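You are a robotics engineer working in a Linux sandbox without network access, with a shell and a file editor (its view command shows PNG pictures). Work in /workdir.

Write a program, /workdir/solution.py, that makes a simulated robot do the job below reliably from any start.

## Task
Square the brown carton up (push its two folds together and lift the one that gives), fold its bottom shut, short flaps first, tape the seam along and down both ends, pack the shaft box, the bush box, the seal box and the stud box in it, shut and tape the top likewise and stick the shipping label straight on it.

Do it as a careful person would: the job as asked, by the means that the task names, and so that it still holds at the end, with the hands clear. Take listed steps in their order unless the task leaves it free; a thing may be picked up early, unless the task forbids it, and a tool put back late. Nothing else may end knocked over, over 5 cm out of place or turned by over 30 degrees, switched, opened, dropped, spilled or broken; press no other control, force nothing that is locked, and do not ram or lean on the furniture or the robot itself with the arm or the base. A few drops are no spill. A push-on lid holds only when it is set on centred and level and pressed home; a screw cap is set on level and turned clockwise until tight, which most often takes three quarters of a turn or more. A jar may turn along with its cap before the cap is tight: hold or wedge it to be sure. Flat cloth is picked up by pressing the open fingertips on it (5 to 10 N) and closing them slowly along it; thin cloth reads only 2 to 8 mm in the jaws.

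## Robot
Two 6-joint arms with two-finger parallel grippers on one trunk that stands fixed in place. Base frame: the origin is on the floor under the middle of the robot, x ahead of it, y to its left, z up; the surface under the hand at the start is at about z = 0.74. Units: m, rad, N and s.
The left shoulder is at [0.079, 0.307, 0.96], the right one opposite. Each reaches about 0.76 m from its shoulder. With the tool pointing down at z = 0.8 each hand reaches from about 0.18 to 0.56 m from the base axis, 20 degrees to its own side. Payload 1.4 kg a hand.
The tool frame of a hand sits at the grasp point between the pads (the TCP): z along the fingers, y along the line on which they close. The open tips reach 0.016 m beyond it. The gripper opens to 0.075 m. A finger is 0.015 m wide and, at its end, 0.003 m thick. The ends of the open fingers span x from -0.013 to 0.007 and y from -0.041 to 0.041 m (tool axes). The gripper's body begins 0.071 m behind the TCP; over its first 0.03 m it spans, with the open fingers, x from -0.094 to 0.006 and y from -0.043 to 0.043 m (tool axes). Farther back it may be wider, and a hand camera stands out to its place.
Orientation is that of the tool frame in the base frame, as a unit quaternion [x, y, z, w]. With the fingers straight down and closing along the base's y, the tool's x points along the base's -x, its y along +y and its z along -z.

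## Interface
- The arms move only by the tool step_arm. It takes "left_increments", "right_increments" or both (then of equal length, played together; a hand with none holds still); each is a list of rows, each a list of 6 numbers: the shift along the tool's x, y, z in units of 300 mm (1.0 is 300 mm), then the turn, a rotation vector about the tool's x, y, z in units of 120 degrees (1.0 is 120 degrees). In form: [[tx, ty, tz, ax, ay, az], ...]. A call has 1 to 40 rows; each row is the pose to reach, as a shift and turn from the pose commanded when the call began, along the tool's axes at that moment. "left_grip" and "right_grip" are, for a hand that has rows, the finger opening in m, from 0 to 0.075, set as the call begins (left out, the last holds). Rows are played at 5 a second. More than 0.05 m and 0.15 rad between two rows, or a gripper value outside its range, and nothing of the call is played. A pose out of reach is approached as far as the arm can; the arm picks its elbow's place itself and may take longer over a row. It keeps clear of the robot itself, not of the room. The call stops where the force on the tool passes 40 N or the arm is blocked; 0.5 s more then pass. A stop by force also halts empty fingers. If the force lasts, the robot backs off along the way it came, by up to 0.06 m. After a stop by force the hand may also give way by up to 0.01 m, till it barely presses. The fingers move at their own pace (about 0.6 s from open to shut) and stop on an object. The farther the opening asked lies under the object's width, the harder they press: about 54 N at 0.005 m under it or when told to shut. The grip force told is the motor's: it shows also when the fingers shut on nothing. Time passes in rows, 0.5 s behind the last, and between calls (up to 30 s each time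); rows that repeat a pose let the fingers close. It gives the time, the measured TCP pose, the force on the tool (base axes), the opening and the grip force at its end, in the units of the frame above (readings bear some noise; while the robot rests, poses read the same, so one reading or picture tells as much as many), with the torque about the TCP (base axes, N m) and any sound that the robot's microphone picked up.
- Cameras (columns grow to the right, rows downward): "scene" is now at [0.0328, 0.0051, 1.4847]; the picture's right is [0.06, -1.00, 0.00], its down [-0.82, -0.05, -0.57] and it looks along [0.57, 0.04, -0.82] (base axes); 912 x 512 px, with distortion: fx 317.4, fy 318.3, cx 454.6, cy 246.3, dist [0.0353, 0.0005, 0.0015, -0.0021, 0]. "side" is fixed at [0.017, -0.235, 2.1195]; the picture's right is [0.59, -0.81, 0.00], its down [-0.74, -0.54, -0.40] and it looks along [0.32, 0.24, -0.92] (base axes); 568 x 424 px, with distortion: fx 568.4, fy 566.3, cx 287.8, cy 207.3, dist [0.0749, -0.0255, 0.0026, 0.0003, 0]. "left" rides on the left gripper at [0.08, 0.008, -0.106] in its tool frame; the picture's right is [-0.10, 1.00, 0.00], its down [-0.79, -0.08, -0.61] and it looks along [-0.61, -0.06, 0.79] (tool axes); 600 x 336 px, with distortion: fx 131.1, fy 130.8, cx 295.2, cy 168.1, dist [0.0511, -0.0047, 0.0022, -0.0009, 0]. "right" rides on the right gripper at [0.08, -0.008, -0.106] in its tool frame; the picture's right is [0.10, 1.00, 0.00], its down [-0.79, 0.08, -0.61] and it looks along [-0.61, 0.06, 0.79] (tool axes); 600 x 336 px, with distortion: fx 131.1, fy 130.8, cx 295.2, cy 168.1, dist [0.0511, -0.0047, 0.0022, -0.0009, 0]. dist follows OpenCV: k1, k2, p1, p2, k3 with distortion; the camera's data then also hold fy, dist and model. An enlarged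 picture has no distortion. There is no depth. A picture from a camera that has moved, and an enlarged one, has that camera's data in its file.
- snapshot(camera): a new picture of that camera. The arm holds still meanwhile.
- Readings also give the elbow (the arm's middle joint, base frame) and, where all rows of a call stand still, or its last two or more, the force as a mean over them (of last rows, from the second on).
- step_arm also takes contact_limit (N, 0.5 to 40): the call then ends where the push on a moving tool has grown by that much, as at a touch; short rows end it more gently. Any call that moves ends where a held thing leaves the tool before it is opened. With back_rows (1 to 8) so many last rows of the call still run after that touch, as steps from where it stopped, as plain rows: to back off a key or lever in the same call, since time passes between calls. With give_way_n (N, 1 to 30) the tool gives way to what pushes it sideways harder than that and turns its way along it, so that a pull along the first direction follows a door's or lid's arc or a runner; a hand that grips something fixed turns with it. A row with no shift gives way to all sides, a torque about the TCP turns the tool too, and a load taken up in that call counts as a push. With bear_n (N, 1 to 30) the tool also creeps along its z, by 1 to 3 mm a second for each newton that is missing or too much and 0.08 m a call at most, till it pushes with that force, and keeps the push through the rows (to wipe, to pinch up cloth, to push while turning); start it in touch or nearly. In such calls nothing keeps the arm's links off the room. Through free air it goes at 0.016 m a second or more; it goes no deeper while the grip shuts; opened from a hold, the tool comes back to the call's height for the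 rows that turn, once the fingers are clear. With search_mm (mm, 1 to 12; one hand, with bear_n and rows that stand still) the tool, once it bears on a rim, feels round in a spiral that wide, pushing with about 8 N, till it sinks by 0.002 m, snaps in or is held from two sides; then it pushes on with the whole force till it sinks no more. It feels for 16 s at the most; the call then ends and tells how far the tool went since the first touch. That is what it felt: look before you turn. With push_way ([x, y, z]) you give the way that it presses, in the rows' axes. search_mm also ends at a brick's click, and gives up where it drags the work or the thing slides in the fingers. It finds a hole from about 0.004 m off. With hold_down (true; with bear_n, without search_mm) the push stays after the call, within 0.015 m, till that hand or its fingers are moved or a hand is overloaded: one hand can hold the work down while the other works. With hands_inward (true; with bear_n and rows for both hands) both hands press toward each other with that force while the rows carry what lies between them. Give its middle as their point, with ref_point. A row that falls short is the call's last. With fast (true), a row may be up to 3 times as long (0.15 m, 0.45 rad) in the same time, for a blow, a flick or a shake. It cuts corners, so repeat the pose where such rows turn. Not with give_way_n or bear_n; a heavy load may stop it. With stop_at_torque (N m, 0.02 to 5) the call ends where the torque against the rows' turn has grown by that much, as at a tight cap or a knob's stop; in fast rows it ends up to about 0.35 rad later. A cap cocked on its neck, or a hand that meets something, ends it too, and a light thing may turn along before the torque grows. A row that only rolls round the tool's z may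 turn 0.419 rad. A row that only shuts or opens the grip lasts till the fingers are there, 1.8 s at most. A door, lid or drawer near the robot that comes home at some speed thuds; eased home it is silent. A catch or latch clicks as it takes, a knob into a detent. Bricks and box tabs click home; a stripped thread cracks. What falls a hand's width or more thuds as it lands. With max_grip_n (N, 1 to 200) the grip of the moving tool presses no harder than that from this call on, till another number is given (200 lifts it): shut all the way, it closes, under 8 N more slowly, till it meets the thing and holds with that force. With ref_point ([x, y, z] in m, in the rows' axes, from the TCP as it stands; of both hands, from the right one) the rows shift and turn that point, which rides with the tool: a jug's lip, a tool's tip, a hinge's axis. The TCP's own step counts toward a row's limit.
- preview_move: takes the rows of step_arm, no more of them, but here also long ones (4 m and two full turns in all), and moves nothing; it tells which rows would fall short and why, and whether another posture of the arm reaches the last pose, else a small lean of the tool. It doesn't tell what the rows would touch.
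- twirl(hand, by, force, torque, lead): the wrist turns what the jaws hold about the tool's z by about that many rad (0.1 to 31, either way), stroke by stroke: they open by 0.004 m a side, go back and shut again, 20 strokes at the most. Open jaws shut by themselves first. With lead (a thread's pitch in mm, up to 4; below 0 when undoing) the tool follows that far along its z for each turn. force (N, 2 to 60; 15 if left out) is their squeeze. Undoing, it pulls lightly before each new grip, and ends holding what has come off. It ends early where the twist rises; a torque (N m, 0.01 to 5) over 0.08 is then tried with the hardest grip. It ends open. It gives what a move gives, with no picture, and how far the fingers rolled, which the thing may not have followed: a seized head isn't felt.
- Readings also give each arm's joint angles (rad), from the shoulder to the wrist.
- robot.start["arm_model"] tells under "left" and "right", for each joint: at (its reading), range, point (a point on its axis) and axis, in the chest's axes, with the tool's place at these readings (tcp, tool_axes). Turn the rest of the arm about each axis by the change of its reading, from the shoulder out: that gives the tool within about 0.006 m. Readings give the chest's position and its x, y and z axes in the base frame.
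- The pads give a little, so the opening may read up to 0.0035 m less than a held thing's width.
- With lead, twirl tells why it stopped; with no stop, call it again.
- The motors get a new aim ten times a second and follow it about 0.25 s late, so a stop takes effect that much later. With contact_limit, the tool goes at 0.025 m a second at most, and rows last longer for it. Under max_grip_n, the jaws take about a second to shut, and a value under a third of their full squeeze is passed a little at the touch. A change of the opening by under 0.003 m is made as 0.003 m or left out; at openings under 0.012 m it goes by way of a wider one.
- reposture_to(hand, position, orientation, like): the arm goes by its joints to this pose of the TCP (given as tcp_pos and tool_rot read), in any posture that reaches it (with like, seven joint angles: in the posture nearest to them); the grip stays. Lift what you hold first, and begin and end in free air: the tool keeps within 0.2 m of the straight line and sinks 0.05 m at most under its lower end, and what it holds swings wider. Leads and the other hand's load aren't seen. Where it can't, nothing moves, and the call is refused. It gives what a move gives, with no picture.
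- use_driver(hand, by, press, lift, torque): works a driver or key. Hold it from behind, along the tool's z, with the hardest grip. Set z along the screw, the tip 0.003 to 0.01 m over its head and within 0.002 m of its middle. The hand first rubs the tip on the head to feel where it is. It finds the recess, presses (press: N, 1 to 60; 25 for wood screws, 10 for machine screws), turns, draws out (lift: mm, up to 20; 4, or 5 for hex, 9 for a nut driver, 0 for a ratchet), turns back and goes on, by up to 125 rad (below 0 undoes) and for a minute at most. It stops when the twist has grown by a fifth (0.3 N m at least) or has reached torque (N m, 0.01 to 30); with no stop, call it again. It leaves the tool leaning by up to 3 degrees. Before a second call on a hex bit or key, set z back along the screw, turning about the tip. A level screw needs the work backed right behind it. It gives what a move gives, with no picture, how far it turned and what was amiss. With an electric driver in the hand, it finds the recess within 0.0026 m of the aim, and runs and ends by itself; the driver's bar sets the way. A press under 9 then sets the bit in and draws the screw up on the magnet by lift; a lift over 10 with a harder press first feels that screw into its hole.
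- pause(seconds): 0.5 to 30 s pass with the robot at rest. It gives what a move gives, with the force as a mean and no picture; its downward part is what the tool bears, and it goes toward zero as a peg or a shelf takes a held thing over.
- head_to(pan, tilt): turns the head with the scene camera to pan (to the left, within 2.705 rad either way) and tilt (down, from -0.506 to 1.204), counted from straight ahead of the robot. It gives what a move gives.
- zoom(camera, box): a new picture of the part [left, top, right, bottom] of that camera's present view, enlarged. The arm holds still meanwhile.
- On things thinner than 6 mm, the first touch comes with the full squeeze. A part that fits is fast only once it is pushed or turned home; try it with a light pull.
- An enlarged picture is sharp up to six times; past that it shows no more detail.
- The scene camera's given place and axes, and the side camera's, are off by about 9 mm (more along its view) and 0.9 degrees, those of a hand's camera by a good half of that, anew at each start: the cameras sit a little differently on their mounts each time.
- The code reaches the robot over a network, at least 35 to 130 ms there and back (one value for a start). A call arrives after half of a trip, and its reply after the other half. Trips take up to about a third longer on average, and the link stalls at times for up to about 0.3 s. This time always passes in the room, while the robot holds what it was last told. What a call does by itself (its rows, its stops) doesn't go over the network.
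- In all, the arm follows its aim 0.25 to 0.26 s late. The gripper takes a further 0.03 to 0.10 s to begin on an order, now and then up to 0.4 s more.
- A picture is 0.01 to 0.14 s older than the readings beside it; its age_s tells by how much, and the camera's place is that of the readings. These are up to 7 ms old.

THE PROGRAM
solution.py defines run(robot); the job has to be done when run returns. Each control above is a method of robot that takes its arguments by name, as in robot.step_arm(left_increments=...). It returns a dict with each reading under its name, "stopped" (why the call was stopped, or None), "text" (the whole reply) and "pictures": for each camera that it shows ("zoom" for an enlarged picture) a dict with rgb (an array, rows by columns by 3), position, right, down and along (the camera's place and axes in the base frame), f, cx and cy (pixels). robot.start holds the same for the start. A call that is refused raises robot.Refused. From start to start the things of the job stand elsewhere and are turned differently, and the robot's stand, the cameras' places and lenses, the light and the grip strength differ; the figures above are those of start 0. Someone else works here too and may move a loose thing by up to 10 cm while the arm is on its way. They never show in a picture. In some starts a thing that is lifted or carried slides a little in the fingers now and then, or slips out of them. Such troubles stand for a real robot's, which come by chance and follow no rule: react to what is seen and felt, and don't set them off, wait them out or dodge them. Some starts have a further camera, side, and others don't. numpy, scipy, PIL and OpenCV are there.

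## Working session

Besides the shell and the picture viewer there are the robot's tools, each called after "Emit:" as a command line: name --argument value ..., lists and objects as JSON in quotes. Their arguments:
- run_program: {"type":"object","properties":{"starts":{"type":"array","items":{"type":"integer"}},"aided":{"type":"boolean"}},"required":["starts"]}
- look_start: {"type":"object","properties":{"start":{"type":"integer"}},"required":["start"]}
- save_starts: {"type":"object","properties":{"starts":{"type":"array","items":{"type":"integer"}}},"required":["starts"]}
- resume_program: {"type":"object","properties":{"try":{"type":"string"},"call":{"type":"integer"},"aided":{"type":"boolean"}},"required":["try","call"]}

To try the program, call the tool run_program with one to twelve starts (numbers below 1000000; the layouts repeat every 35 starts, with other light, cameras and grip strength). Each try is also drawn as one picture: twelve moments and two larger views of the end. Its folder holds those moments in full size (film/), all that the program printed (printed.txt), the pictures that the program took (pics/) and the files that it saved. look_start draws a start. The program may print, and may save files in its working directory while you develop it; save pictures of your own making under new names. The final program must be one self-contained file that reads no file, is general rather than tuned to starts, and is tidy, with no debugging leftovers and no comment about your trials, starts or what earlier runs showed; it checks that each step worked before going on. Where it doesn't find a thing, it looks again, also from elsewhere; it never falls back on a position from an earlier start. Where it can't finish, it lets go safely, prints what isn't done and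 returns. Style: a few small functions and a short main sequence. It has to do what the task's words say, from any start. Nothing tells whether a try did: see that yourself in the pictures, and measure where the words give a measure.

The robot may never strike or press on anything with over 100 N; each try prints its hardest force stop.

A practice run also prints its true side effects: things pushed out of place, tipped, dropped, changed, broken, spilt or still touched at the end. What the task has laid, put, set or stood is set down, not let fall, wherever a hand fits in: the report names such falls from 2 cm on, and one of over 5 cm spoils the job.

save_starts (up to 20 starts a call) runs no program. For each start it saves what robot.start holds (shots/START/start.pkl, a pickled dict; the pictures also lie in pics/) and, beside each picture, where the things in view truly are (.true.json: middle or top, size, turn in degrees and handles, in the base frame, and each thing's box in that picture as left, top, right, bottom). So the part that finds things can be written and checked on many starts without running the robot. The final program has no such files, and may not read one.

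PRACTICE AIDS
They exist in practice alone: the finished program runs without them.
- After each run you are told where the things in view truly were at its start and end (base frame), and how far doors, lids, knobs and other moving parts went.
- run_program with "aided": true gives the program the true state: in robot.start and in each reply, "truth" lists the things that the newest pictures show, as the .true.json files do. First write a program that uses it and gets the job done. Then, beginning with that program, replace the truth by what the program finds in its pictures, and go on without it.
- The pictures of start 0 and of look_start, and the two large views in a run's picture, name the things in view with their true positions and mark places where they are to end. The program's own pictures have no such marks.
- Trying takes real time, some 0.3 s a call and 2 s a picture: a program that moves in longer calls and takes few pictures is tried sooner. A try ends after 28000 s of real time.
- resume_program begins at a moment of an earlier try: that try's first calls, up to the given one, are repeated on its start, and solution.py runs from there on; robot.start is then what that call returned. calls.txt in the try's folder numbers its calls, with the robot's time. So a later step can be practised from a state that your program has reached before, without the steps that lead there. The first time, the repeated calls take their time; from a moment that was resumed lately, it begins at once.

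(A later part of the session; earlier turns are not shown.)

```bash
cd /workdir && cat src/a_kin.py src/b_rig.py src/c_things.py src/d_see.py
```

```text
"""Squares a flat carton, tapes its bottom, packs four boxes, tapes its top and labels it."""
import cv2
import numpy as np
from scipy import ndimage
from scipy.optimize import least_squares
from scipy.spatial.transform import Rotation

# ---------------------------------------------------------------- geometry

X, Y, Z = np.eye(3)
TABLE = 0.74
HANDS = ('left', 'right')
SIGN = {'left': 1, 'right': -1}


class Trouble(Exception):
    """A step did not work."""


def unit(v):
    return np.asarray(v, float) / np.linalg.norm(v)


def turn(axis, degrees):
    return Rotation.from_rotvec(np.radians(degrees) * unit(axis)).as_matrix()


def pose(p=(0, 0, 0), R=np.eye(3)):
    T = np.eye(4)
    T[:3, :3], T[:3, 3] = R, p
    return T


def flat(x, y, yaw, z=TABLE):
    return pose([x, y, z], turn(Z, yaw))


def yaw_of(T):
    return np.degrees(np.arctan2(T[1, 0], T[0, 0]))


def wrap(degrees, period=360):
    return (degrees + period / 2) % period - period / 2


def put(T, points):
    return np.asarray(points, float) @ T[:3, :3].T + T[:3, 3]


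def moved(T, shift):
    return pose(T[:3, 3] + shift, T[:3, :3])


def backed(T, distance):
    return moved(T, -distance * T[:3, 2])


def axes(z, x):
    z = unit(z)
    x = unit(x - np.dot(x, z) * z)
    return np.column_stack([x, np.cross(z, x), z])


def aim(azimuth, lean=0, roll=0):
    """Tool pointing down, then leant toward the azimuth, with the camera on the other side."""
    return turn(Z, azimuth) @ turn(Y, -lean) @ axes(-Z, -X) @ turn(Z, roll)


def tip(p, R):
    """Tool pose with the fingertips at p."""
    return pose(np.asarray(p, float) - 0.016 * R[:, 2], R)


def tip_of(T):
    return put(T, 0.016 * Z)


def gap(A, B):
    return np.linalg.norm(A[:3, 3] - B[:3, 3]), Rotation.from_matrix(A[:3, :3].T @ B[:3, :3]).magnitude()


def between(A, B, s):
    step = Rotation.from_matrix(A[:3, :3].T @ B[:3, :3]).as_rotvec()
    return pose(A[:3, 3] + s * (B[:3, 3] - A[:3, 3]), A[:3, :3] @ Rotation.from_rotvec(s * step).as_matrix())


# ---------------------------------------------------------------- the arms

LOW = np.array([-1.9, -1.536, 0.44, -1.536, -1.536, -2.059])
HIGH = np.array([1.9, 2.059, 3.054, 1.536, 1.536, 2.059])
STIFFNESS = np.array([80., 80, 80, 10, 10, 10])
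UPPER, FORE, CRANK, WRIST, PALM = 0.264, 0.2522, 0.2402, 0.0739, np.array([0.044, 0, 0.1664])


def shoulder(hand):
    return np.array([0.06, 0.3 * SIGN[hand], 0.96])


def joints(hand, T):
    """Joint angles for a tool pose; out of reach, those of the stretched arm."""
    p = put(T, -PALM) - shoulder(hand)
    yaw = np.arctan2(p[1], p[0])
    x, _, z = (turn(Z, -np.degrees(yaw)) @ T[:3, :3]).T
    pitch = (np.arctan2(z[0], z[2]) + 0.5) % (2 * np.pi) - 0.5
    r, h = np.hypot(p[0], p[1]) - 0.02 - WRIST * np.sin(pitch), p[2] - WRIST * np.cos(pitch)
    c = np.clip((r * r + h * h - UPPER ** 2 - FORE ** 2) / (2 * UPPER * FORE), -1, 1)
    lift = np.arctan2(r, h) - np.arctan2(FORE * np.sqrt(1 - c * c), UPPER + FORE * c)
    elbow = np.arccos(c) + CRANK
    x0 = np.array([np.cos(pitch), 0, -np.sin(pitch)])
    roll = np.arctan2(np.cross(x0, x) @ z, x0 @ x)
    return np.array([yaw, lift, elbow, pitch - lift - elbow, np.arcsin(np.clip(z[1], -1, 1)), roll])


def margin(hand, poses):
    """Least distance of the joints from their limits over these poses."""
    q = np.array([joints(hand, T) for T in np.reshape(poses, (-1, 4, 4))])
    return min((q - LOW).min(), (HIGH - q).min())


def chain(hand, q):
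    """Shoulder, elbow and both wrist points, and the tool pose, for rows of joint angles."""
    yaw, lift, elbow, pitch, swing, roll = np.atleast_2d(q).T
    out = np.column_stack([np.cos(yaw), np.sin(yaw), 0 * yaw])
    points = [shoulder(hand) + 0.02 * out]
    for length, a in ((UPPER, lift), (FORE, lift + elbow - CRANK), (WRIST, lift + elbow + pitch)):
        points.append(points[-1] + length * (np.sin(a)[:, None] * out + np.cos(a)[:, None] * Z))
    R = (Rotation.from_euler('ZYX', np.column_stack([yaw, lift + elbow + pitch, -swing]))
         * Rotation.from_rotvec(roll[:, None] * Z)).as_matrix()
    T = np.tile(np.eye(4), (len(yaw), 1, 1))
    T[:, :3, :3], T[:, :3, 3] = R, points[-1] + R @ PALM
    return np.stack(points, 1), T


def tool(hand, q):
    return chain(hand, q)[1][0]


def jacobian(hand, q, point):
    T = chain(hand, np.vstack([q, q + 1e-5 * np.eye(6)]))[1]
    places = (T @ np.linalg.inv(T[0]) @ np.r_[point, 1])[:, :3]
    return (places[1:] - places[0]).T / 1e-5


def lead_for(hand, T, force, point=None):
    """How far the commands of the soft joints must lead for the hand to push with this force."""
    return jacobian(hand, joints(hand, T), tip_of(T) if point is None else point).T @ force / STIFFNESS


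def force_of(hand, T, lead, point=None):
    weight = np.array([1, 1, 1, 3, 3, 3.])
    J = jacobian(hand, joints(hand, T), tip_of(T) if point is None else point)
    return np.linalg.lstsq(J.T * weight[:, None], STIFFNESS * lead * weight, rcond=None)[0]


def pushing(hand, T, force, point=None):
    """The command under which the hand stands at T and pushes with this force."""
    return tool(hand, joints(hand, T) + lead_for(hand, T, force, point))


# ---------------------------------------------------------------- keeping clear

def rod(a, b, radius, count):
    """Balls (x, y, z, radius) in a row."""
    return np.c_[np.linspace(a, b, count), np.full(count, radius)]


def hand_balls(opening):
    balls = [rod([x, -0.027, -0.084], [x, 0.027, -0.084], 0.017, 3) for x in (-0.01, -0.044, -0.078)]
    balls += [rod([-0.044, 0, -0.12], [-0.044, 0, -0.15], 0.032, 2), rod([0.02, 0, -0.113], [0.06, 0, -0.118], 0.009, 3),
              rod([0.09, 0, -0.122], [0.09, 0, -0.122], 0.019, 1)]
    for side in (1, -1):
        near, far = side * (opening / 2 + 0.002), side * (opening / 2 + 0.011)
        balls += [rod([0, near, 0.011], [-0.002, far, -0.06], 0.005, 6),
                  rod([-0.004, near, 0.011], [-0.079, far, -0.063], 0.005, 7)]
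    return np.vstack(balls)


def arm_balls(hand, q, riding):
    """Balls of the arm and of all that rides with its tool, for rows of joint angles."""
    points, T = chain(hand, q)
    parts = []
    for link, radius, shares in ((0, 0.045, (0.4, 0.6, 0.8, 1)), (1, 0.04, (0.15, 0.3, 0.45, 0.6, 0.75, 0.9)), (2, 0.038, (0, 0.5, 1))):
        for s in shares:
            parts.append(np.c_[points[:, link] + s * (points[:, link + 1] - points[:, link]), np.full(len(T), radius)])
    carried = np.einsum('nij,bj->nbi', T[:, :3, :3], riding[:, :3]) + T[:, None, :3, 3]
    radii = np.broadcast_to(riding[:, 3:], carried.shape[:2] + (1,))
    return np.concatenate([np.stack(parts, 1), np.concatenate([carried, radii], 2)], 1)


def block(T, low, high):
    """An obstacle that spans from low to high in the frame T."""
    return T @ pose(np.add(low, high) / 2), np.subtract(high, low) / 2


def clearance(balls, blocks, others=None):
    """Least free distance of each row of balls."""
    least = np.full(len(balls), 1.0)
    for T, half in blocks:
        d = np.abs((balls[..., :3] - T[:3, 3]) @ T[:3, :3]) - half
        d = np.linalg.norm(np.maximum(d, 0), axis=-1) + np.minimum(d.max(-1), 0) - balls[..., 3]
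        least = np.minimum(least, d.min(1))
    if others is not None:
        a, b = balls[..., :3], others[:, :3]
        d = np.sqrt(np.abs((a * a).sum(-1)[..., None] + (b * b).sum(-1) - 2 * a @ b.T))
        least = np.minimum(least, (d - balls[..., 3:] - others[:, 3]).min((1, 2)))
    return least


BODY = [block(pose(), [-0.07, -0.41, 0.8], [0.16, 0.41, 0.89]), block(pose(), [-0.07, -0.04, 0.8], [0.01, 0.04, 1.5])]
LEVER = np.array([0.45, 0.45, 0.35, 0.25, 0.2, 0.12])


def route(start, goal, clear, room=0.03):
    """Joint angles to pass from start to goal; clear tells the free distance for rows of them."""
    ends = np.array([start, goal])
    at_ends = clear(ends) - 0.002

    def length(a, b):
        return np.linalg.norm((a - b) * LEVER, axis=-1)

    def free(a, b):
        q = np.linspace(a, b, int(length(a, b) / 0.012) + 2)
        return (clear(q) >= np.minimum(room, (at_ends + 0.1 * length(q[:, None], ends)).min(1))).all()

    if free(start, goal):
        return [goal]
    chance = np.random.default_rng(0)
    trees = [[[start]], [[goal]]]
    for n in range(1500):
        mine, other = trees[n % 2], trees[1 - n % 2]
        spread = chance.choice([0.03, 0.07, 0.15])
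        q = np.clip(chance.choice(ends + np.outer([1, -1], goal - start) * chance.random() ** 2 / 2)
                    + chance.normal(0, spread, 6) / LEVER / 1.5, LOW + 0.08, HIGH - 0.08)
        branch = min(mine, key=lambda b: length(b[-1], q))
        if not free(branch[-1], q):
            continue
        mine.append(branch + [q])
        facing = min(other, key=lambda b: length(b[-1], q))
        if free(q, facing[-1]):
            return shortened((mine[-1] + facing[::-1])[::1 - 2 * (n % 2)], free)[1:]
    raise Trouble('the arm found no free way')


def shortened(path, free):
    for _ in range(3):
        path = [path[0]] + [q for a, b in zip(path, path[1:]) for q in np.linspace(a, b, 4)[1:]]
        kept, i = [path[0]], 0
        while i < len(path) - 1:
            i = next((k for k in range(len(path) - 1, i + 1, -1) if free(path[i], path[k])), i + 1)
            kept.append(path[i])
        path = kept[::-1]
    return path[::-1]


# ---------------------------------------------------------------- moving

class Rig:
    """The robot, with what it was last told and what is known of the room."""

    def __init__(self, robot):
        self.robot, self.now = robot, dict(robot.start)
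        self.told = {hand: self.at(hand) for hand in HANDS}
        self.lead = {hand: np.zeros(6) for hand in HANDS}
        self.load = {hand: np.zeros((0, 4)) for hand in HANDS}
        self.blocks, self.places, self.heard = {}, {}, ''
        self.mount = np.eye(4)

    def call(self, name, **arguments):
        reply = getattr(self.robot, name)(**arguments)
        self.now.update(reply)
        self.heard += str(reply.get('heard') or '')
        return reply

    def at(self, hand):
        return pose(self.now[hand + '_tcp_pos'], Rotation.from_quat(self.now[hand + '_tool_rot']).as_matrix())

    def opening(self, hand):
        return self.now[hand + '_opening']

    def force(self, hand, point=None):
        """The hand's push, reckoned from how far it lags behind its command."""
        return force_of(hand, self.at(hand), joints(hand, self.told[hand]) - joints(hand, self.at(hand)), point)

    def play(self, rows, grip=None, **options):
        """Runs the hands through their rows of poses; False if they were stopped."""
        count = max(map(len, rows.values()))
        for first in range(0, count, 40):
            arguments = dict(options)
            for hand, poses in rows.items():
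                poses = (poses + poses[-1:] * count)[first:min(count, first + 40)]
                steps = np.linalg.inv(self.told[hand]) @ np.array(poses)
                turns = Rotation.from_matrix(steps[:, :3, :3]).as_rotvec() / np.radians(120)
                arguments[hand + '_increments'] = np.c_[steps[:, :3, 3] / 0.3, turns].tolist()
                if first == 0 and hand in (grip or {}):
                    arguments[hand + '_grip'] = float(grip[hand])
                self.told[hand] = poses[-1]
            reply = self.call('step_arm', **arguments)
            if reply['stopped'] or any('out of reach' in key for key in reply):
                self.told.update({hand: self.at(hand) for hand in rows})
                return False
        return True

    def move(self, goals, step=0.025, grip=None, wait=0, **options):
        """Straight moves through the poses that goals gives for each hand, the hands in step."""
        goals = {hand: [self.told[hand]] + list(np.reshape(poses, (-1, 4, 4))) for hand, poses in goals.items()}
        rows = {hand: [] for hand in goals}
        for legs in zip(*(zip(poses, poses[1:]) for poses in goals.values())):
            count = int(max(max(d / step, a / min(0.12, 6 * step)) for d, a in (gap(*leg) for leg in legs))) + 1
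            for hand, leg in zip(goals, legs):
                rows[hand] += [between(*leg, (i + 1) / count) for i in range(count)]
        return self.play({hand: poses + poses[-1:] * wait for hand, poses in rows.items()}, grip, **options)

    def shift(self, step=0.02, **shifts):
        """Moves hands from where they truly are, which ends any push."""
        for hand in shifts:
            self.lead[hand] = np.zeros(6)
        self.move({hand: [self.at(hand), moved(self.at(hand), shift)] for hand, shift in shifts.items()}, step)

    def grip(self, hand, opening, force=200):
        self.play({hand: [self.told[hand]] * (3 if force == 200 else 7)}, {hand: opening}, max_grip_n=force)
        return self.opening(hand)

    def track(self, goals, cap=8, tries=1, step=0.02):
        """Goes through the poses with the commands leading by the arms' lag, up to cap newtons; gives the last miss."""
        for poses in zip(*(np.reshape(poses, (-1, 4, 4)) for poses in goals.values())):
            aims = dict(zip(goals, poses))
            for _ in range(tries):
                self.move({hand: tool(hand, joints(hand, T) + self.lead[hand]) for hand, T in aims.items()}, step)
                for hand, T in aims.items():
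                    lead = self.lead[hand] + joints(hand, T) - joints(hand, self.at(hand))
                    self.lead[hand] = lead * min(1, cap / (np.linalg.norm(force_of(hand, T, lead)) + 1e-9))
                miss = max(gap(self.at(hand), T)[0] for hand, T in aims.items())
                if miss < 0.003:
                    break
        return miss

    def riding(self, hand, opening=None):
        return np.vstack([hand_balls(self.opening(hand) if opening is None else opening), self.load[hand]])

    def obstacles(self, ignore=()):
        return BODY + [b for name, blocks in self.blocks.items() if name not in ignore for b in blocks]

    def rate(self, hand, poses, ignore=(), opening=0.0, load=None):
        """Least room to spare over these poses, in m; a tenth of a radian in a joint counts as 0.01."""
        q = np.array([joints(hand, T) for T in np.reshape(poses, (-1, 4, 4))])
        spare = 0.1 * min((q - LOW).min(), (HIGH - q).min())
        if spare < 0:
            return spare - 1
        riding = self.riding(hand, opening) if load is None else np.vstack([hand_balls(opening), load])
        return min(spare, clearance(arm_balls(hand, q, riding), self.obstacles(ignore)).min())

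    def travel(self, hand, goal, opening=None, step=0.04):
        """Goes round everything to the goal."""
        other = HANDS[hand == 'left']
        others = arm_balls(other, joints(other, self.at(other)), self.riding(other))[0]
        riding, blocks = np.vstack([self.riding(hand), self.riding(hand, opening)]), self.obstacles()
        if margin(hand, goal) < 0:
            raise Trouble('a place is out of reach')
        q, rows = joints(hand, self.told[hand]), []
        for via in route(q, joints(hand, goal), lambda q: clearance(arm_balls(hand, q, riding), blocks, others)):
            probe = chain(hand, np.linspace(q, via, 21))[1]
            count = int(20 * max(max(d / step, a / 0.12) for d, a in map(gap, probe, probe[1:]))) + 1
            rows += list(chain(hand, np.linspace(q, via, count + 1)[1:])[1]) + [probe[-1]]
            q = via
        self.lead[hand] = np.zeros(6)
        if not self.play({hand: rows}, None if opening is None else {hand: opening}):
            raise Trouble('an arm was stopped on its way')

    def retire(self, *hands):
        """Takes the hands out of the camera's way."""
        for hand in hands or HANDS:
            self.travel(hand, pose([0.2, 0.62 * SIGN[hand], 1.0], aim(55 * SIGN[hand])))


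def best(options, score, least=0.002, what='room'):
    """The option with the highest score."""
    top, choice = max(((score(option), option) for option in options), key=lambda pair: pair[0], default=(-1, None))
    if top < least:
        raise Trouble(f'there is no {what}')
    return choice


# ---------------------------------------------------------------- the things

# The carton's frame lies on the table under the middle of its walls, x across it and y along its seam.
LENGTH, WIDTH, DEPTH, FLAP = 0.122, 0.087, 0.0505, 0.086   # half sizes of the walls, and a flap's length
CREASE = {'bottom': FLAP + 2 * DEPTH, 'top': 2 * DEPTH + 0.002}   # height of the long creases with that end up
BOXES = {'shaft box': (0.096, 0.052, 0.05), 'bush box': (0.072, 0.046, 0.034),
         'seal box': (0.056, 0.05, 0.026), 'stud box': (0.084, 0.032, 0.028)}
SHAPES = {name: [([-a / 2, -b / 2, 0], [a / 2, b / 2, c])] for name, (a, b, c) in BOXES.items()}
SHAPES.update({
    'gun': [([-0.154, -0.03, 0.01], [-0.02, -0.004, 0.048]), ([-0.02, -0.05, 0], [0.096, 0.063, 0.058]),
            ([0.09, -0.064, 0], [0.154, -0.015, 0.058])],
    'feeder': [([-0.085, -0.062, 0], [0.062, 0.062, 0.077])],
    'flat': [([-0.137, -0.292, 0], [0.137, 0.122, 0.014])],
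    'lying': [([-0.137, -0.125, 0], [0.137, 0.125, 0.178])]})
for end, height in CREASE.items():
    walls = ([-0.09, -0.125, 0], [0.09, 0.125, height + 0.003])
    SHAPES[end + ' shut'] = [walls]
    SHAPES[end + ' ajar'] = [(walls[0], [0.09, 0.125, height + 0.06])]
    SHAPES[end + ' open'] = [([-0.09, -0.125, 0], [0.09, 0.125, height + FLAP])]

# The gun's frame lies under its middle as it rests on its side, x from the handle toward the roller.
ROLLER, HANDLE = np.array([0.141, -0.05, 0.029]), np.array([-0.05, -0.0168, 0.025])
GUN_BALLS = np.vstack([rod([-0.14, -0.0168, 0.029], [-0.03, -0.0168, 0.029], 0.018, 6),
                       rod([0.141, -0.05, 0.013], [0.141, -0.05, 0.045], 0.0125, 3),
                       rod([0.08, -0.03, 0.013], [0.125, -0.04, 0.013], 0.012, 3)]
                      + [rod([0.04 + 0.033 * np.cos(a), 0.0075 + 0.033 * np.sin(a), 0.024],
                             [0.04 + 0.033 * np.cos(a), 0.0075 + 0.033 * np.sin(a), 0.035], 0.024, 2)
                         for a in np.arange(8) * np.pi / 4])


def balls_of(name, T=np.eye(4)):
    """Balls that fill the gun or a box, whose frame is T."""
    if name == 'gun':
        balls = GUN_BALLS
    else:
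        a, b, c = BOXES[name]
        balls = np.vstack([rod([0.012 - a / 2, y, z], [a / 2 - 0.012, y, z], 0.013, 4)
                           for y in (0.012 - b / 2, b / 2 - 0.012) for z in (0.013, c - 0.012)])
    return np.c_[put(T, balls[:, :3]), balls[:, 3]]


def note(rig, name, T, shape=None):
    """Keeps where a thing is, for the arms to go round it."""
    rig.places[name] = T
    rig.blocks[name] = [block(T, *corners) for corners in SHAPES[shape or name]]
    return T


# ---------------------------------------------------------------- seeing

class View:
    """A picture with its camera."""

    def __init__(self, picture, error=np.eye(4)):
        self.rgb = np.asarray(picture['rgb'])
        self.eye = pose(picture['position'], np.column_stack([picture[k] for k in ('right', 'down', 'along')])) @ error
        self.focus = np.array([picture['f'], picture.get('fy', picture['f'])])
        self.middle = np.array([picture['cx'], picture['cy']])
        self.lens = np.array(picture.get('dist', np.zeros(5)), float)

    def pixels(self, points):
        d = (np.asarray(points, float) - self.eye[:3, 3]) @ self.eye[:3, :3]
        x, y = d[..., 0] / d[..., 2], d[..., 1] / d[..., 2]
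        k1, k2, p1, p2, k3 = self.lens
        r = x * x + y * y
        s = 1 + r * (k1 + r * (k2 + r * k3))
        bent = np.stack([x * s + 2 * p1 * x * y + p2 * (r + 2 * x * x), y * s + p1 * (r + 2 * y * y) + 2 * p2 * x * y], -1)
        return self.middle + self.focus * bent

    def plan(self, z, step=0.002, corner=(0.1, -0.85), size=(0.95, 1.7)):
        """The picture laid on a level plane, and where each of its pixels lies."""
        xs, ys = (np.arange(c, c + s, step) for c, s in zip(corner, size))
        points = np.stack([*np.meshgrid(xs, ys, indexing='ij'), np.full((len(xs), len(ys)), z)], -1)
        uv = self.pixels(points).astype(np.float32)
        return cv2.remap(self.rgb, uv[..., 0], uv[..., 1], cv2.INTER_LINEAR), points[..., :2]


def look(rig, point=None, radius=None):
    """A new head picture, enlarged round the point if one is given."""
    if point is None:
        rig.wide = rig.call('snapshot', camera='scene')['pictures']['scene']
        return View(rig.wide, rig.mount)
    wide = View(rig.wide, rig.mount)
    height, width = wide.rgb.shape[:2]
    half = min(height / 2, wide.focus[1] * radius / np.linalg.norm(point - wide.eye[:3, 3])) * np.array([width / height, 1])
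    middle = np.clip(wide.pixels(point), half, [width, height] - half)
    box = [int(round(v)) for v in (*(middle - half), *(middle + half))]
    return View(rig.call('zoom', camera='scene', box=box)['pictures']['zoom'], rig.mount)


def colours(rgb):
    """Hue in degrees, saturation and brightness."""
    return np.moveaxis(cv2.cvtColor(cv2.GaussianBlur(rgb, (0, 0), 0.8).astype(np.float32) / 255, cv2.COLOR_RGB2HSV), -1, 0)


def patches(mask, least=1):
    """The connected parts of a mask, the largest first."""
    labels, _ = ndimage.label(mask)
    sizes = np.bincount(labels.ravel())
    return [labels == i for i in np.argsort(-sizes) if i and sizes[i] >= least]


def find_table(rig, view):
    """The table's edges and the leaflet that stands on it."""
    rgb, places = view.plan(TABLE, 0.004)
    hue, saturation, value = colours(rgb)
    wood = ndimage.binary_opening((abs(hue - 40) < 22) & (saturation > 0.25), iterations=2)
    top = places[patches(wood)[0]]
    near = np.percentile(top[:, 0], 0.3) + 0.012
    right, left = np.percentile(top[top[:, 0] < near + 0.4, 1], [0.2, 99.8])
    rig.table = block(pose(), [near, right, -2], [near + 0.7, left, 0])
    rig.blocks['table'] = [block(pose(), [near - 0.02, right, 0.6], [1.2, left, TABLE])]
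    pale = (saturation < 0.5 * np.median(saturation[wood])) & (value > np.median(value[wood])) & (places[..., 0] > near + 0.35)
    sheet = places[patches(ndimage.binary_opening(ndimage.binary_closing(pale, iterations=2), iterations=2))[0]]
    foot = np.percentile(sheet[:, 0], 1)
    right, left = np.percentile(sheet[sheet[:, 0] < foot + 0.06, 1], [1, 99])
    rig.blocks['leaflet'] = [block(pose([foot - 0.005, 0, TABLE], turn(Y, 12)), [0, right - 0.01, 0], [0.12, left + 0.01, 0.29])]
    log('table', near, rig.table[0][1, 3] + rig.table[1][1] * np.array([-1, 1]), 'leaflet', foot, right, left)
```

```bash
cd /workdir && cat src/e_job.py
```

```text
# ---------------------------------------------------------------- picking and placing

def pick(rig, hand, name, grasp, width, force):
    """Takes a thing by this grasp (a pose in its frame) and lifts it a little; False if the jaws missed it."""
    T = rig.places[name] @ grasp
    rig.travel(hand, moved(T, 0.075 * Z), min(0.075, width + 0.03))
    rig.track({hand: [moved(T, 0.045 * Z), T]}, cap=3)
    rig.grip(hand, 0, force)
    rig.shift(**{hand: 0.035 * Z})
    if abs(rig.opening(hand) - width) > 0.007:
        rig.move({hand: T})
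        rig.grip(hand, 0.075)
        rig.shift(**{hand: 0.08 * Z})
        return False
    rig.load[hand] = balls_of(name, np.linalg.inv(grasp))
    del rig.blocks[name]
    return True


def release(rig, hand, name, place, spread=0.03):
    rig.grip(hand, min(0.075, rig.opening(hand) + spread))
    rig.load[hand] = np.zeros((0, 4))
    note(rig, name, place)


def set_down(rig, hand, name, grasp, place):
    T = place @ grasp
    rig.travel(hand, moved(T, 0.04 * Z), step=0.03)
    rig.track({hand: moved(T, 0.015 * Z)}, tries=2)
    rig.move({hand: [moved(rig.told[hand], -0.015 * Z), moved(T, -0.002 * Z)]}, 0.008)
    release(rig, hand, name, place)
    rig.shift(**{hand: 0.075 * Z})


def on_table(rig, points):
    """How far the outermost of these points lies inside the table's edges."""
    return -clearance(np.c_[points[:, :2], np.full((len(points), 2), [-1, 0])][:, None], [rig.table]).max()


def spots(xs, ys, yaws, z=TABLE):
    return [flat(x, y, yaw, z) for x in xs for y in ys for yaw in yaws]


def drag(rig, start, goal, height, reach):
    """Slides the carton with a fingertip of each hand pressed on its top; reach gives their places along it."""
    path = [between(start, goal, s) for s in np.linspace(0, 1, 9)]
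    touches = {}
    for hand, along in zip(HANDS, reach):
        options = [[tip(put(T, [0, along, height]), aim(azimuth, lean)) for T in path]
                   for azimuth in (0, -30 * SIGN[hand], -60 * SIGN[hand]) for lean in (10, 25, 40)]
        touches[hand] = best(options, lambda poses: min(0.025, rig.rate(hand, [moved(T, 0.03 * Z) for T in poses[::4]])))
    for hand, poses in touches.items():
        rig.travel(hand, moved(poses[0], 0.04 * Z), 0)
    rig.track({hand: moved(poses[0], 0.012 * Z) for hand, poses in touches.items()}, cap=3)
    rig.move({hand: poses[0] for hand, poses in touches.items()}, 0.01)
    way = {hand: unit(tip_of(poses[-1]) - tip_of(poses[0]) + 1e-6 * Z) for hand, poses in touches.items()}
    rig.move({hand: [pushing(hand, poses[0], -4 * Z)] + [pushing(hand, T, 2 * way[hand] - 4 * Z) for T in poses]
              for hand, poses in touches.items()}, 0.01)
    rig.shift(left=0.05 * Z, right=0.05 * Z)


# ---------------------------------------------------------------- the gun

TAPING_GRASP = pose(HANDLE, aim(180))


def plain_grasp(lean):
    return pose(HANDLE, aim(0, lean))


def gun_room(rig, place, grasps):
    """Room to spare for the gun at this place, and for the hand at these grasps."""
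    balls = balls_of('gun', moved(place, 0.012 * Z))
    room = clearance(balls[None], rig.obstacles(('gun', 'table')))[0]
    return min(room, on_table(rig, balls[6:]), *(rig.rate('right', moved(place @ G, 0.01 * Z), ('gun',), 0.05) for G in grasps))


def take_gun(rig, grasp):
    for _ in range(3):
        find_gun(rig)
        if pick(rig, 'right', 'gun', grasp, 0.022, 200):
            return
        rig.retire('right')
    raise Trouble('the tape gun could not be taken')


def turning_place(rig, height, lean):
    """Where on the carton the gun can lie so that the hand can take it either way round."""
    C = rig.places['carton']
    places = [pose(put(C, [x, y, height]), turn(Z, yaw)) @ pose([-0.03, 0, 0])
              for x in (-0.03, 0) for y in np.arange(-0.21 if height < 0.05 else -0.06, 0.04, 0.03) for yaw in range(-100, -20, 10)]
    return best(places, lambda T: min(rig.rate('right', moved(T @ G, 0.02 * Z), ('gun', 'carton'), 0.05) for G in (plain_grasp(lean), TAPING_GRASP)))


def park_gun(rig):
    """Lays the gun, held for taping, as far to the right as there is room."""
    places = spots(np.arange(0.25, 0.6, 0.03), np.arange(-0.63, -0.1, 0.03), range(75, 300, 15))
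    places = sorted((T for T in places if margin('right', T @ TAPING_GRASP) > 0.12), key=lambda T: balls_of('gun', T)[:, 1].max())
    place = next((T for T in places if gun_room(rig, T, [TAPING_GRASP]) > 0.012), None)
    if place is None:
        raise Trouble('there is no room for the tape gun')
    set_down(rig, 'right', 'gun', TAPING_GRASP, place)


def home_lean(rig):
    return best((0, 15, 30), lambda lean: min(0.015, rig.rate('right', rig.places['gun home'] @ plain_grasp(lean), ('gun', 'table'))))


def ready_gun(rig):
    """Turns the gun round, since the wrist can tape with it only when it holds it back to front."""
    lean = home_lean(rig)
    place = turning_place(rig, 0.012, lean)
    take_gun(rig, plain_grasp(lean))
    set_down(rig, 'right', 'gun', plain_grasp(lean), place)
    take_gun(rig, TAPING_GRASP)
    park_gun(rig)


def return_gun(rig):
    lean = home_lean(rig)
    set_down(rig, 'right', 'gun', TAPING_GRASP, turning_place(rig, CREASE['top'] + 0.003, lean))
    take_gun(rig, plain_grasp(lean))
    set_down(rig, 'right', 'gun', plain_grasp(lean), rig.places['gun home'])


# ---------------------------------------------------------------- squaring and turning

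def at_fold(C, hand, point, lean=45):
    return C @ tip(point, turn(X, -lean * SIGN[hand]) @ aim(0))


def fold_at(angle):
    """The right fold of the carton as it is opened."""
    return np.array([0, -0.12, 0.004]) + 0.168 * turn(X, -angle) @ -Y


def clamp(C, hand, centre, pitch, out=0.0):
    """Fingertips against an end wall."""
    R = turn(Y, pitch) @ axes(turn(X, -78 * SIGN[hand]) @ -Z, Z)
    return C @ tip(centre + (0.12 + out) * SIGN[hand] * Y - 0.005 * R[:, 0], R)


def quarter_turn(start, goal, tilts, bottom, grip, pitch):
    """Frames, grip points and hand pitches that turn the carton from one tilt to the next (0 is bottom up)."""
    def height(tilt):
        up = np.cos(np.radians(tilt))
        return max(-up * bottom, up * (DEPTH + FLAP)) + 0.089 * abs(np.sin(np.radians(tilt)))

    shares = np.r_[0, np.linspace(0, 1, 10), 1]
    lifts = np.r_[0, np.full(10, 0.02), 0]
    turned = shares * (tilts[1] - tilts[0])
    return [(between(start, goal, s), (height(tilts[0] + a) + lift) * Z + turn(Y, a) @ grip, pitch + a)
            for s, a, lift in zip(shares, turned, lifts)]


TURNS = {1: ((-90, 0), DEPTH + FLAP, np.array([0, 0, 0.02]), 0.06),
         2: ((0, -90), DEPTH + 0.004, np.array([0.02, 0, 0]), 0.06),
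         3: ((-90, -180), DEPTH + 0.004, np.array([0.008, 0, 0.01]), 0.045)}


def rate_turn(rig, stages, opening, ignore=()):
    return min(rig.rate(hand, [clamp(C, hand, p, pitch, out) for C, p, pitch in stages for out in (0, 0.025)],
                        ('carton',) + ignore, opening) for hand in HANDS)


def turn_plan(rig, number, start, goal, ignore=()):
    tilts, bottom, grip, opening = TURNS[number]
    plans = [quarter_turn(start, goal, tilts, bottom, grip, pitch + 90 * (number > 1)) for pitch in (-80, -70, -60)]
    return max(((rate_turn(rig, plan[:1] + plan[4:9:2] + plan[-1:], opening, ignore), plan) for plan in plans), key=lambda pair: pair[0])


def stations():
    """Places where the carton faces the robot, so that both hands reach it alike."""
    return [flat(x, y, np.degrees(np.arctan2(y, x - 0.06)) + skew)
            for x in (0.42, 0.45, 0.48, 0.51) for y in np.arange(0, 0.25, 0.04) for skew in (-5, 0, 5)]


def outline(C, low, high):
    return put(C, [[x, y, 0] for x in (low[0], high[0]) for y in (low[1], high[1])])


def rate_station(rig, C):
    boxes = tuple(BOXES)
    room = clearance(np.c_[outline(C, [-0.137, -0.125], [0.137, 0.125]) + 0.03 * Z, np.zeros(4)][None], rig.obstacles(boxes + ('carton', 'table')))[0]
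    flaps = min(rig.rate(hand, [short_flap(C, end, hand, a) for end in CREASE for a in (0, 155)], boxes + ('carton',)) for hand in HANDS)
    return min(room, flaps, on_table(rig, outline(C, [-0.07, -0.125], [0.09, 0.125])) - 0.025, *(turn_plan(rig, n, C, C, boxes)[0] for n in (1, 3)))


def rate_squaring(rig, C, station):
    boxes = tuple(BOXES)
    poses = {'left': [at_fold(C, 'left', [0, 0.14, 0.02]), at_fold(C, 'left', [0, 0.12, 0.03], 62)],
             'right': [at_fold(C, 'right', p) for p in ([0, -0.31, 0.02], fold_at(90), fold_at(135))]}
    rim = np.vstack([rod([x, -0.29, 0.02], [x, 0.12, 0.02], 0, 9) for x in (-0.137, 0, 0.137)])
    room = clearance(np.c_[put(C, rim[:, :3]), rim[:, 3]][None], rig.obstacles(boxes + ('carton', 'table')))[0]
    spare = min(room, on_table(rig, outline(C, [-0.05, -0.29], [0.05, 0.14])) - 0.01,
                *(rig.rate(hand, poses[hand], boxes + ('carton', 'table')) for hand in HANDS))
    return spare if spare < 0 else min(spare, turn_plan(rig, 1, C, station, boxes)[0])


def choose_places(rig):
    """Where the carton is squared, and where it is turned and packed."""
    station = best(stations(), lambda C: min(rate_station(rig, C), 0.015) + 0.01 * (0.3 - C[1, 3]), 0)
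    now = rig.places['carton']
    options = spots(np.arange(0.38, 0.52, 0.03), np.arange(0.04, 0.3, 0.03), range(-5, 30, 8))
    rig.places['station'] = station
    rig.places['squaring'] = best(options, lambda C: min(rate_squaring(rig, C, station), 0.015) + 0.01 * (0.3 - gap(C, now)[0]), 0)


def square_up(rig):
    """Pushes the folds together, lifts the right one and bends the carton past square so that it stays."""
    for height in (0.002, 0.005, 0.0, 0.008, 0.003):
        C = find_carton(rig, 'flat')
        left, right = np.array([0, 0.121, 0]), np.array([0, -0.291, height])
        ends = {'left': left, 'right': right}

        def poses(out, up=0.0):
            return {hand: at_fold(C, hand, p + out * SIGN[hand] * Y + up * Z) for hand, p in ends.items()}

        def squeeze(point, force, lean=45):
            way = C[:3, :3] @ unit(left - point) * force
            return {'left': pushing('left', at_fold(C, 'left', left, lean), -way - 2 * Z),
                    'right': pushing('right', at_fold(C, 'right', point), way + (point[2] > 0.009) * Z)}

        def span():
            return np.linalg.norm(tip_of(rig.at('left')) - tip_of(rig.at('right')))

        for hand, T in poses(0.018, 0.04).items():
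            rig.travel(hand, T, 0)
        rig.move(poses(0.018), 0.01)
        rig.move(poses(0), 0.005)
        for lift in (0, 0.01, 0.025):
            rig.move(squeeze(right + lift * Z, 23), 0.01, wait=2)
            log('squeeze', lift, round(span(), 4))
        if find_shear(rig, C) > 6:
            break
        rig.move(poses(0), 0.01)
        rig.move({hand: [poses(0.015)[hand], poses(0.015, 0.04)[hand]] for hand in HANDS}, 0.01)
    else:
        raise Trouble('the carton would not open')
    for angle, force in ((16, 18), (24, 13), (34, 10), (45, 8), (60, 7), (75, 6), (90, 6), (105, 6), (120, 6), (133, 6)):
        rig.move(squeeze(fold_at(angle), force, np.interp(angle, [75, 105], [45, 62])), 0.008)
        log('open', angle, round(span() - np.linalg.norm(left - fold_at(angle)), 4), find_shear(rig, C))
    rig.call('pause', seconds=30)
    rig.move({'right': [at_fold(C, 'right', fold_at(a)) for a in (120, 105, 90)] + [at_fold(C, 'right', fold_at(90) + [0, -0.04, 0.03])],
              'left': [at_fold(C, 'left', left + [0, out, 0.002], 62) for out in (0, 0, 0.005, 0.03)]}, 0.01)
    rig.shift(left=C[:3, :3] @ [0, 0.03, 0.06])
    if abs(find_shear(rig, C) - 90) > 15:
        raise Trouble('the carton is not square')


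def turn_over(rig, number, before, after):
    """Turns the carton by a quarter between both hands and sets it down at the station."""
    plan = turn_plan(rig, number, find_carton(rig, before), rig.places['station'])[1]

    def poses(stages, out=0.0, force=0.0):
        return {hand: [pushing(hand, clamp(C, hand, p, pitch, out), -force * SIGN[hand] * C[:3, 1]) for C, p, pitch in stages] for hand in HANDS}

    for hand, (T,) in poses(plan[:1], 0.03).items():
        rig.travel(hand, T, TURNS[number][3])
    rig.move(poses(plan[:1]), 0.012)
    rig.move(poses(plan[:1] + plan, force=6), 0.01)
    rig.move(poses(plan[-1:], 0.003), 0.006)
    rig.move(poses(plan[-1:], 0.04))
    note(rig, 'carton', rig.places['station'], after)


# ---------------------------------------------------------------- the flaps

def short_flap(C, end, hand, angle, out=0.0):
    """A fingertip on the outside of the short flap on this hand's side."""
    side = SIGN[hand]
    point = [0, side * (LENGTH + out), CREASE[end] - 0.0035] + 0.066 * turn(X, side * angle) @ Z
    return C @ tip(point, aim(-90 * side, np.interp(angle, [70, 130], [45, 15])))


def far_flap(C, end, angle, out=0.0):
    """The left jaws round the left end of the far long flap."""
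    along = turn(Y, -angle) @ Z
    return C @ pose([WIDTH, 0.113 + out, CREASE[end]] + 0.06 * along, axes(-Y - 0.325 * along, along))


def near_flap(C, end, angle, out=0.003):
    """The right fingertip on the outside of the near long flap."""
    point = [-WIDTH, 0, CREASE[end]] + turn(Y, angle) @ [-out, 0, 0.072]
    return C @ tip(point, aim(30, np.interp(angle, [0, 90], [75, 45])))


def fold_short_flaps(rig, end):
    """Bends both flaps far in and holds them, since card springs back; over the boxes the left one is held level."""
    C = find_carton(rig, end + ' open')
    deepest = {'left': 155 if end == 'bottom' else 97, 'right': 155}
    for hand in HANDS:
        rig.travel(hand, short_flap(C, end, hand, 0, 0.04), 0)
    rig.move({hand: [short_flap(C, end, hand, min(a, deepest[hand])) for a in range(0, 156, 5)] for hand in HANDS}, 0.02)
    rig.call('pause', seconds=30)
    for hand in HANDS[::-1]:
        if hand == 'left' and end == 'top':
            trap_short_flaps(rig, C)
        rig.move({hand: [short_flap(C, end, hand, a) for a in np.linspace(deepest[hand], 45, 8)] + [short_flap(C, end, hand, 30, 0.07)]})


def trap_short_flaps(rig, C):
    rig.travel('right', near_flap(C, 'top', 0, 0.035))
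    rig.track({'right': [near_flap(C, 'top', a) for a in range(0, 61, 10)]}, cap=6)
    rig.move({'right': [near_flap(C, 'top', 40), near_flap(C, 'top', 20, 0.05)]})


def fold_long_flaps(rig, end):
    """Takes the carton by its far flap to where it is taped, and bends both long flaps down."""
    C = find_carton(rig, end + ' open')
    goal = taping_place(rig, end)
    rig.retire('right')
    rig.travel('left', far_flap(C, end, 0, 0.06), 0.075)
    rig.track({'left': [far_flap(C, end, 0, 0.03), far_flap(C, end, 0)]}, cap=3)
    rig.grip('left', 0)
    rig.track({'left': [far_flap(between(C, goal, s), end, 0) for s in np.linspace(0, 1, 6)]}, cap=5, step=0.012)
    C = find_carton(rig, end + ' open')
    rig.travel('right', near_flap(C, end, 0, 0.035), 0)
    angles = (0, 5, 10, 20, 30, 45, 60, 70, 80, 88)
    rig.track({'left': [far_flap(C, end, a) for a in angles], 'right': [near_flap(C, end, a) for a in angles]}, cap=12, tries=2)
    rig.call('pause', seconds=30)
    rig.move({'left': [far_flap(C, end, a) for a in (75, 62, 50)], 'right': [near_flap(C, end, a) for a in (75, 62, 50)]}, 0.02)
    rig.grip('left', 0.04)
    rig.move({'left': far_flap(C, end, 50, 0.07), 'right': near_flap(C, end, 40, 0.05)})
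    note(rig, 'carton', C, end + ' ajar')


# ---------------------------------------------------------------- taping

def gun_on(C, end, along, up, tilt):
    """The right hand's pose with the roller's middle at this place on the seam's plane."""
    R = turn(X, tilt) @ np.column_stack([-Z, -Y, -X])
    return C @ pose([0, along, CREASE[end] + 0.0035 + up] - R @ ROLLER, R) @ TAPING_GRASP


def press_on(C, end, across, along, azimuth, lean, up=0.0):
    return C @ tip([across, along, CREASE[end] + 0.0035 + up], aim(azimuth, lean))


STROKE = ((-0.17, -0.06, -3), (-0.135, 0.012, -3), (0, 0.012, -25), (0.12, 0.012, -48), (0.137, -0.065, -48), (0.15, -0.06, -22))


def side_hold(rig, C, end):
    """How the left hand best holds the carton while the gun goes down its left end, and the room it has then."""
    gun = np.vstack([hand_balls(0.022), balls_of('gun', np.linalg.inv(TAPING_GRASP))])
    right = arm_balls('right', np.array([joints('right', gun_on(C, end, *at)) for at in STROKE[2:]]), gun).reshape(-1, 4)
    holds = [(0.066, along, azimuth - yaw_of(C), lean) for along in (0.04, 0.08) for azimuth in (-100, -85, -70) for lean in (55, 70)]
    holds = [hold for hold in holds if margin('left', press_on(C, end, *hold)) > 0.1]
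    rooms = [clearance(arm_balls('left', joints('left', press_on(C, end, *hold)), hand_balls(0.03)), [], right)[0] for hold in holds]
    return max(zip(rooms, holds), default=(-1, None))


def taping_place(rig, end):
    def score(C):
        ignore = ('carton', 'table') + tuple(BOXES)
        rim = np.c_[outline(C, [-0.09, -0.125], [0.09, 0.125]) + 0.03 * Z, np.zeros(4)]
        spare = min(0.025, on_table(rig, rim) - 0.01, clearance(rim[None], rig.obstacles(ignore))[0] - 0.01,
                    rig.rate('right', [gun_on(C, end, *at) for at in STROKE], ignore, 0.022, balls_of('gun', np.linalg.inv(TAPING_GRASP))),
                    rig.rate('left', [far_flap(C, end, a) for a in (0, 88)], ignore),
                    rig.rate('right', [near_flap(C, end, 0, 0.035), near_flap(C, end, 88)], ignore))
        return spare if spare < 0 else min(spare, side_hold(rig, C, end)[0] - 0.01) + 0.002 * (1 - gap(C, rig.places['station'])[1])

    return best(spots(np.arange(0.42, 0.55, 0.03), np.arange(-0.03, 0.16, 0.03), range(45, 76, 10)), score, 0)


def hold_down(rig, C, end, hold, opening, heights):
    rig.travel('left', press_on(C, end, *hold, heights[0]), opening)
    rig.track({'left': [press_on(C, end, *hold, up) for up in heights[1:]]}, cap=8)
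    rig.move({'left': pushing('left', press_on(C, end, *hold), -14 * Z)}, 0.01)


def roll(rig, C, end, path, push):
    """Runs the roller through the path's places (along, up, tilt), pushing along and up with these forces."""
    rows = []
    for at in path:
        T = moved(gun_on(C, end, *at), -rig.roller_error)
        gun = T @ np.linalg.inv(TAPING_GRASP)
        lead = lead_for('right', T, C[:3, :3] @ np.r_[0, push], put(gun, ROLLER)) + lead_for('right', T, 4.5 * Z, put(gun, [0.03, 0, 0.029]))
        rows.append(tool('right', joints('right', T) + lead))
    rig.move({'right': rows}, 0.008)
    log('roll', path[-1], push, roller_report(rig, C, end), rig.heard[-12:])


def tape(rig, end):
    """Lays one strip up the right end, along the seam and down the left end, and cuts it."""
    take_gun(rig, TAPING_GRASP)
    C = find_carton(rig, end + ' ajar')
    hold_down(rig, C, end, (0, 0.07, -90, 65), 0.055, (0.085, 0.05, 0.035, 0.02, 0.01, 0))
    C = find_carton(rig, end + ' shut')
    rig.travel('right', gun_on(C, end, -0.175, -0.06, -3), step=0.03)
    rig.roller_error, rig.heard = np.zeros(3), ''
    roll(rig, C, end, [(-0.17, -0.06, -3)], (0, 0))
    rig.roller_error = find_roller(rig) - put(gun_on(C, end, -0.17, -0.06, -3) @ np.linalg.inv(TAPING_GRASP), ROLLER)
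    roll(rig, C, end, [(-0.16, -0.06, -3), (-0.137, -0.06, -3)], (0, 0))
    roll(rig, C, end, [(-0.137, -0.06, -3)], (6, 0))
    roll(rig, C, end, [(-0.137, -0.003, -3)], (6, 0))
    roll(rig, C, end, [(-0.133, 0.009, -3)], (4, -4))
    roll(rig, C, end, [(-0.122, 0.0125, -5), (-0.02, 0.0125, -15)], (0, -7))
    rig.shift(left=0.05 * Z)
    hold_down(rig, C, end, side_hold(rig, C, end)[1], 0.03, (0.04, 0.01))
    roll(rig, C, end, [(0.06, 0.0125, -40), (0.122, 0.0125, -48)], (0, -7))
    roll(rig, C, end, [(0.133, 0.009, -48)], (-4, -4))
    roll(rig, C, end, [(0.137, -0.003, -48)], (-6, 0))
    roll(rig, C, end, [(0.137, -0.06, -48)], (-6, 0))
    roll(rig, C, end, [(0.137, -0.06, -20)], (-5, 0))
    roll(rig, C, end, [(0.165, -0.055, -25), (0.17, 0.04, -35)], (0, 0))
    rig.shift(left=0.05 * Z)
    rig.retire('left')


def upend(rig):
    """Brings the carton, taped at the bottom, back to the station and stands it upright."""
    park_gun(rig)
    for _ in range(3):
        C, goal = find_carton(rig, 'bottom shut'), rig.places['station']
        if turn_plan(rig, 2, C, goal)[0] > 0.004:
            break
        drag(rig, C, goal, CREASE['bottom'] + 0.003, (0.08, -0.08))
    turn_over(rig, 2, 'bottom shut', 'lying')
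    turn_over(rig, 3, 'lying', 'top open')


# ---------------------------------------------------------------- the boxes

def box_grasp(name, azimuth, lean, along=0.0):
    return pose([along, 0, max(0.021, BOXES[name][2] - 0.016)], aim(azimuth, lean))


def busy_zones(rig):
    """Where the carton and the hands will need the table."""
    S, A = rig.places['squaring'], rig.places['station']
    path = [block(between(rig.places['carton'], S, s), [-0.145, -0.3, 0], [0.145, 0.13, 0.2]) for s in (0, 0.5, 1)]
    return path + [block(S, [-0.05, 0, 0], [0.11, 0.25, 0.2]), block(A, [-0.17, -0.3, 0], [0.17, 0.16, 0.2]),
                   block(A, [-0.1, 0, 0], [0.1, 0.26, 0.2]), block(pose([0.48, 0.05, TABLE]), [-0.17, -0.25, 0], [0.17, 0.2, 0.2])]


def box_room(rig, name, place, grasp, zones):
    balls = balls_of(name, moved(place, 0.005 * Z))
    return min(clearance(balls[None], zones)[0], on_table(rig, balls) - 0.02,
               clearance(balls[None], rig.obstacles((name, 'table', 'carton')))[0] - 0.022,
               rig.rate('left', moved(place @ grasp, 0.01 * Z), (name,), 0.075))


def pull_nearer(rig, name):
    """Slides a box that is out of the jaws' reach toward the arm with the fingertips on its top."""
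    B = rig.places[name]
    away = unit((B[:3, 3] - shoulder('left')) * [1, 1, 0])
    top = put(B, BOXES[name][2] * Z) + 0.008 * away
    azimuth = np.degrees(np.arctan2(away[1], away[0]))
    T = best([tip(top, aim(azimuth, lean)) for lean in range(20, 71, 5)], lambda T: min(0.012, rig.rate('left', moved(T, 0.02 * Z), (name,))), 0)
    others = rig.obstacles((name, 'table', 'carton'))
    ways = [distance * turn(Z, a) @ -away for distance in (0.12, 0.08, 0.05) for a in (0, -25, 25, -50, 50)]
    way = best(ways, lambda way: min(0.008, *(clearance(balls_of(name, moved(B, s * way))[None], others)[0] for s in (0.3, 0.6, 1))), -0.01)
    rig.travel('left', moved(T, 0.03 * Z), 0.025)
    rig.track({'left': moved(T, 0.012 * Z)}, cap=3, tries=2)
    rig.move({'left': [T, pushing('left', T, -4 * Z), pushing('left', moved(T, way), 3 * unit(way) - 4 * Z)]}, 0.008)
    rig.shift(left=0.05 * Z)


def usable_grasps(rig, name, leans, along=0.0):
    """Those of the grasps with these leans that the arm can make at the box, the best first."""
    grasps = [pose(R=turn(Z, flip)) @ box_grasp(name, 0, lean, along) for lean in leans for flip in (0, 180)]
    rated = [(rig.rate('left', [moved(rig.places[name] @ G, up * Z) for up in (0.005, 0.07)], (name,), min(0.075, BOXES[name][1] + 0.03)), G) for G in grasps]
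    return [G for spare, G in sorted(rated, key=lambda pair: -min(pair[0], 0.008)) if spare > 0.002]


def shift_box(rig, name, zones):
    """Takes a box to the nearest free place outside the zones, lying so that it can be packed from there."""
    for grasp in usable_grasps(rig, name, (0, 15, -15, 30, 45)):
        B = rig.places[name]
        flip = pose(R=turn(Z, 180 * (grasp[0, 0] > 0)))
        places = sorted(spots(np.arange(0.2, 0.56, 0.025), np.arange(0.3, 0.78, 0.025), (0, -30, 30, -60, -90)), key=lambda T: gap(T, B)[0])
        for place in places:
            if (box_room(rig, name, place @ flip, grasp, zones) > 0.004
                    and margin('left', moved(place @ box_grasp(name, 0, *PACKING[name][2:]), 0.06 * Z)) > 0.08):
                if pick(rig, 'left', name, grasp, BOXES[name][1], 15):
                    set_down(rig, 'left', name, grasp, place @ flip)
                return
    pull_nearer(rig, name)


def clear_table(rig):
    """Moves the boxes out of the way and slides the flat carton to where it can be squared."""
    choose_places(rig)
    zones = busy_zones(rig)
    for _ in range(12):
        in_the_way = [name for name in BOXES if clearance(balls_of(name, find_box(rig, name))[None], zones)[0] < -0.005]
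        if not in_the_way:
            break
        shift_box(rig, min(in_the_way, key=lambda name: (not usable_grasps(rig, name, (0, 15, -15, 30, 45)), rig.places[name][0, 3])), zones)
    else:
        raise Trouble('the boxes could not be moved out of the way')
    for _ in range(4):
        C = find_carton(rig, 'flat')
        if rate_squaring(rig, C, rig.places['station']) > 0.004 and gap(C, rig.places['squaring'])[0] < 0.025:
            return
        drag(rig, C, rig.places['squaring'], 0.01, (0.04, -0.2))
    raise Trouble('the flat carton could not be slid into place')


# For each box: its place across and along the carton, the hand's lean and where along the box it grips.
PACKING = {'shaft box': (0.036, 0.066, -26, 0.012), 'bush box': (-0.036, 0.078, -32, 0.012),
           'seal box': (0.036, -0.022, 14, 0.004), 'stud box': (-0.036, -0.012, 12, 0.008)}


def pack(rig, name):
    across, along, lean, offset = PACKING[name]
    for _ in range(6):
        find_box(rig, name)
        grasps = usable_grasps(rig, name, (lean,), offset)
        if not grasps:
            shift_box(rig, name, [block(rig.places['carton'], [-0.14, -0.3, 0], [0.14, 0.2, 0.2])])
        elif pick(rig, 'left', name, grasps[0], BOXES[name][1], 15):
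            break
    else:
        raise Trouble(f'the {name} could not be taken')
    C = find_carton(rig, 'top open')

    def inside(x, y, z):
        return C @ flat(x, y, -90, z) @ box_grasp(name, 0, lean, offset)

    rig.travel('left', inside(0, along - 0.015, 0.205), step=0.03)
    rig.track({'left': [inside(0, along - 0.015, 0.2), inside(0, along - 0.015, 0.075), inside(across, along - 0.012, 0.07),
                        inside(across, along - 0.012, 0.02), inside(across, along, 0.016)]}, cap=6)
    rig.move({'left': inside(across, along, 0.004)}, 0.006)
    release(rig, 'left', name, C @ flat(across, along, -90, 0.007), 0.012)
    rig.move({'left': [inside(across, along - 0.005, 0.07), inside(0, along - 0.015, 0.08), inside(0, along - 0.015, 0.21)]})


STEPS = (
    ('looking over the table', survey),
    ('readying the tape gun', ready_gun),
    ('clearing the table', clear_table),
    ('squaring the carton', square_up),
    ('turning it bottom up', lambda rig: turn_over(rig, 1, 'lying', 'bottom open')),
    ('folding the short bottom flaps', lambda rig: fold_short_flaps(rig, 'bottom')),
    ('folding the long bottom flaps', lambda rig: fold_long_flaps(rig, 'bottom')),
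    ('taping the bottom', lambda rig: tape(rig, 'bottom')),
    ('turning it upright', upend),
    *((f'packing the {name}', lambda rig, name=name: pack(rig, name)) for name in BOXES),
    ('folding the short top flaps', lambda rig: fold_short_flaps(rig, 'top')),
    ('folding the long top flaps', lambda rig: fold_long_flaps(rig, 'top')),
    ('taping the top', lambda rig: tape(rig, 'top')),
    ('putting the tape gun back', return_gun),
)
```

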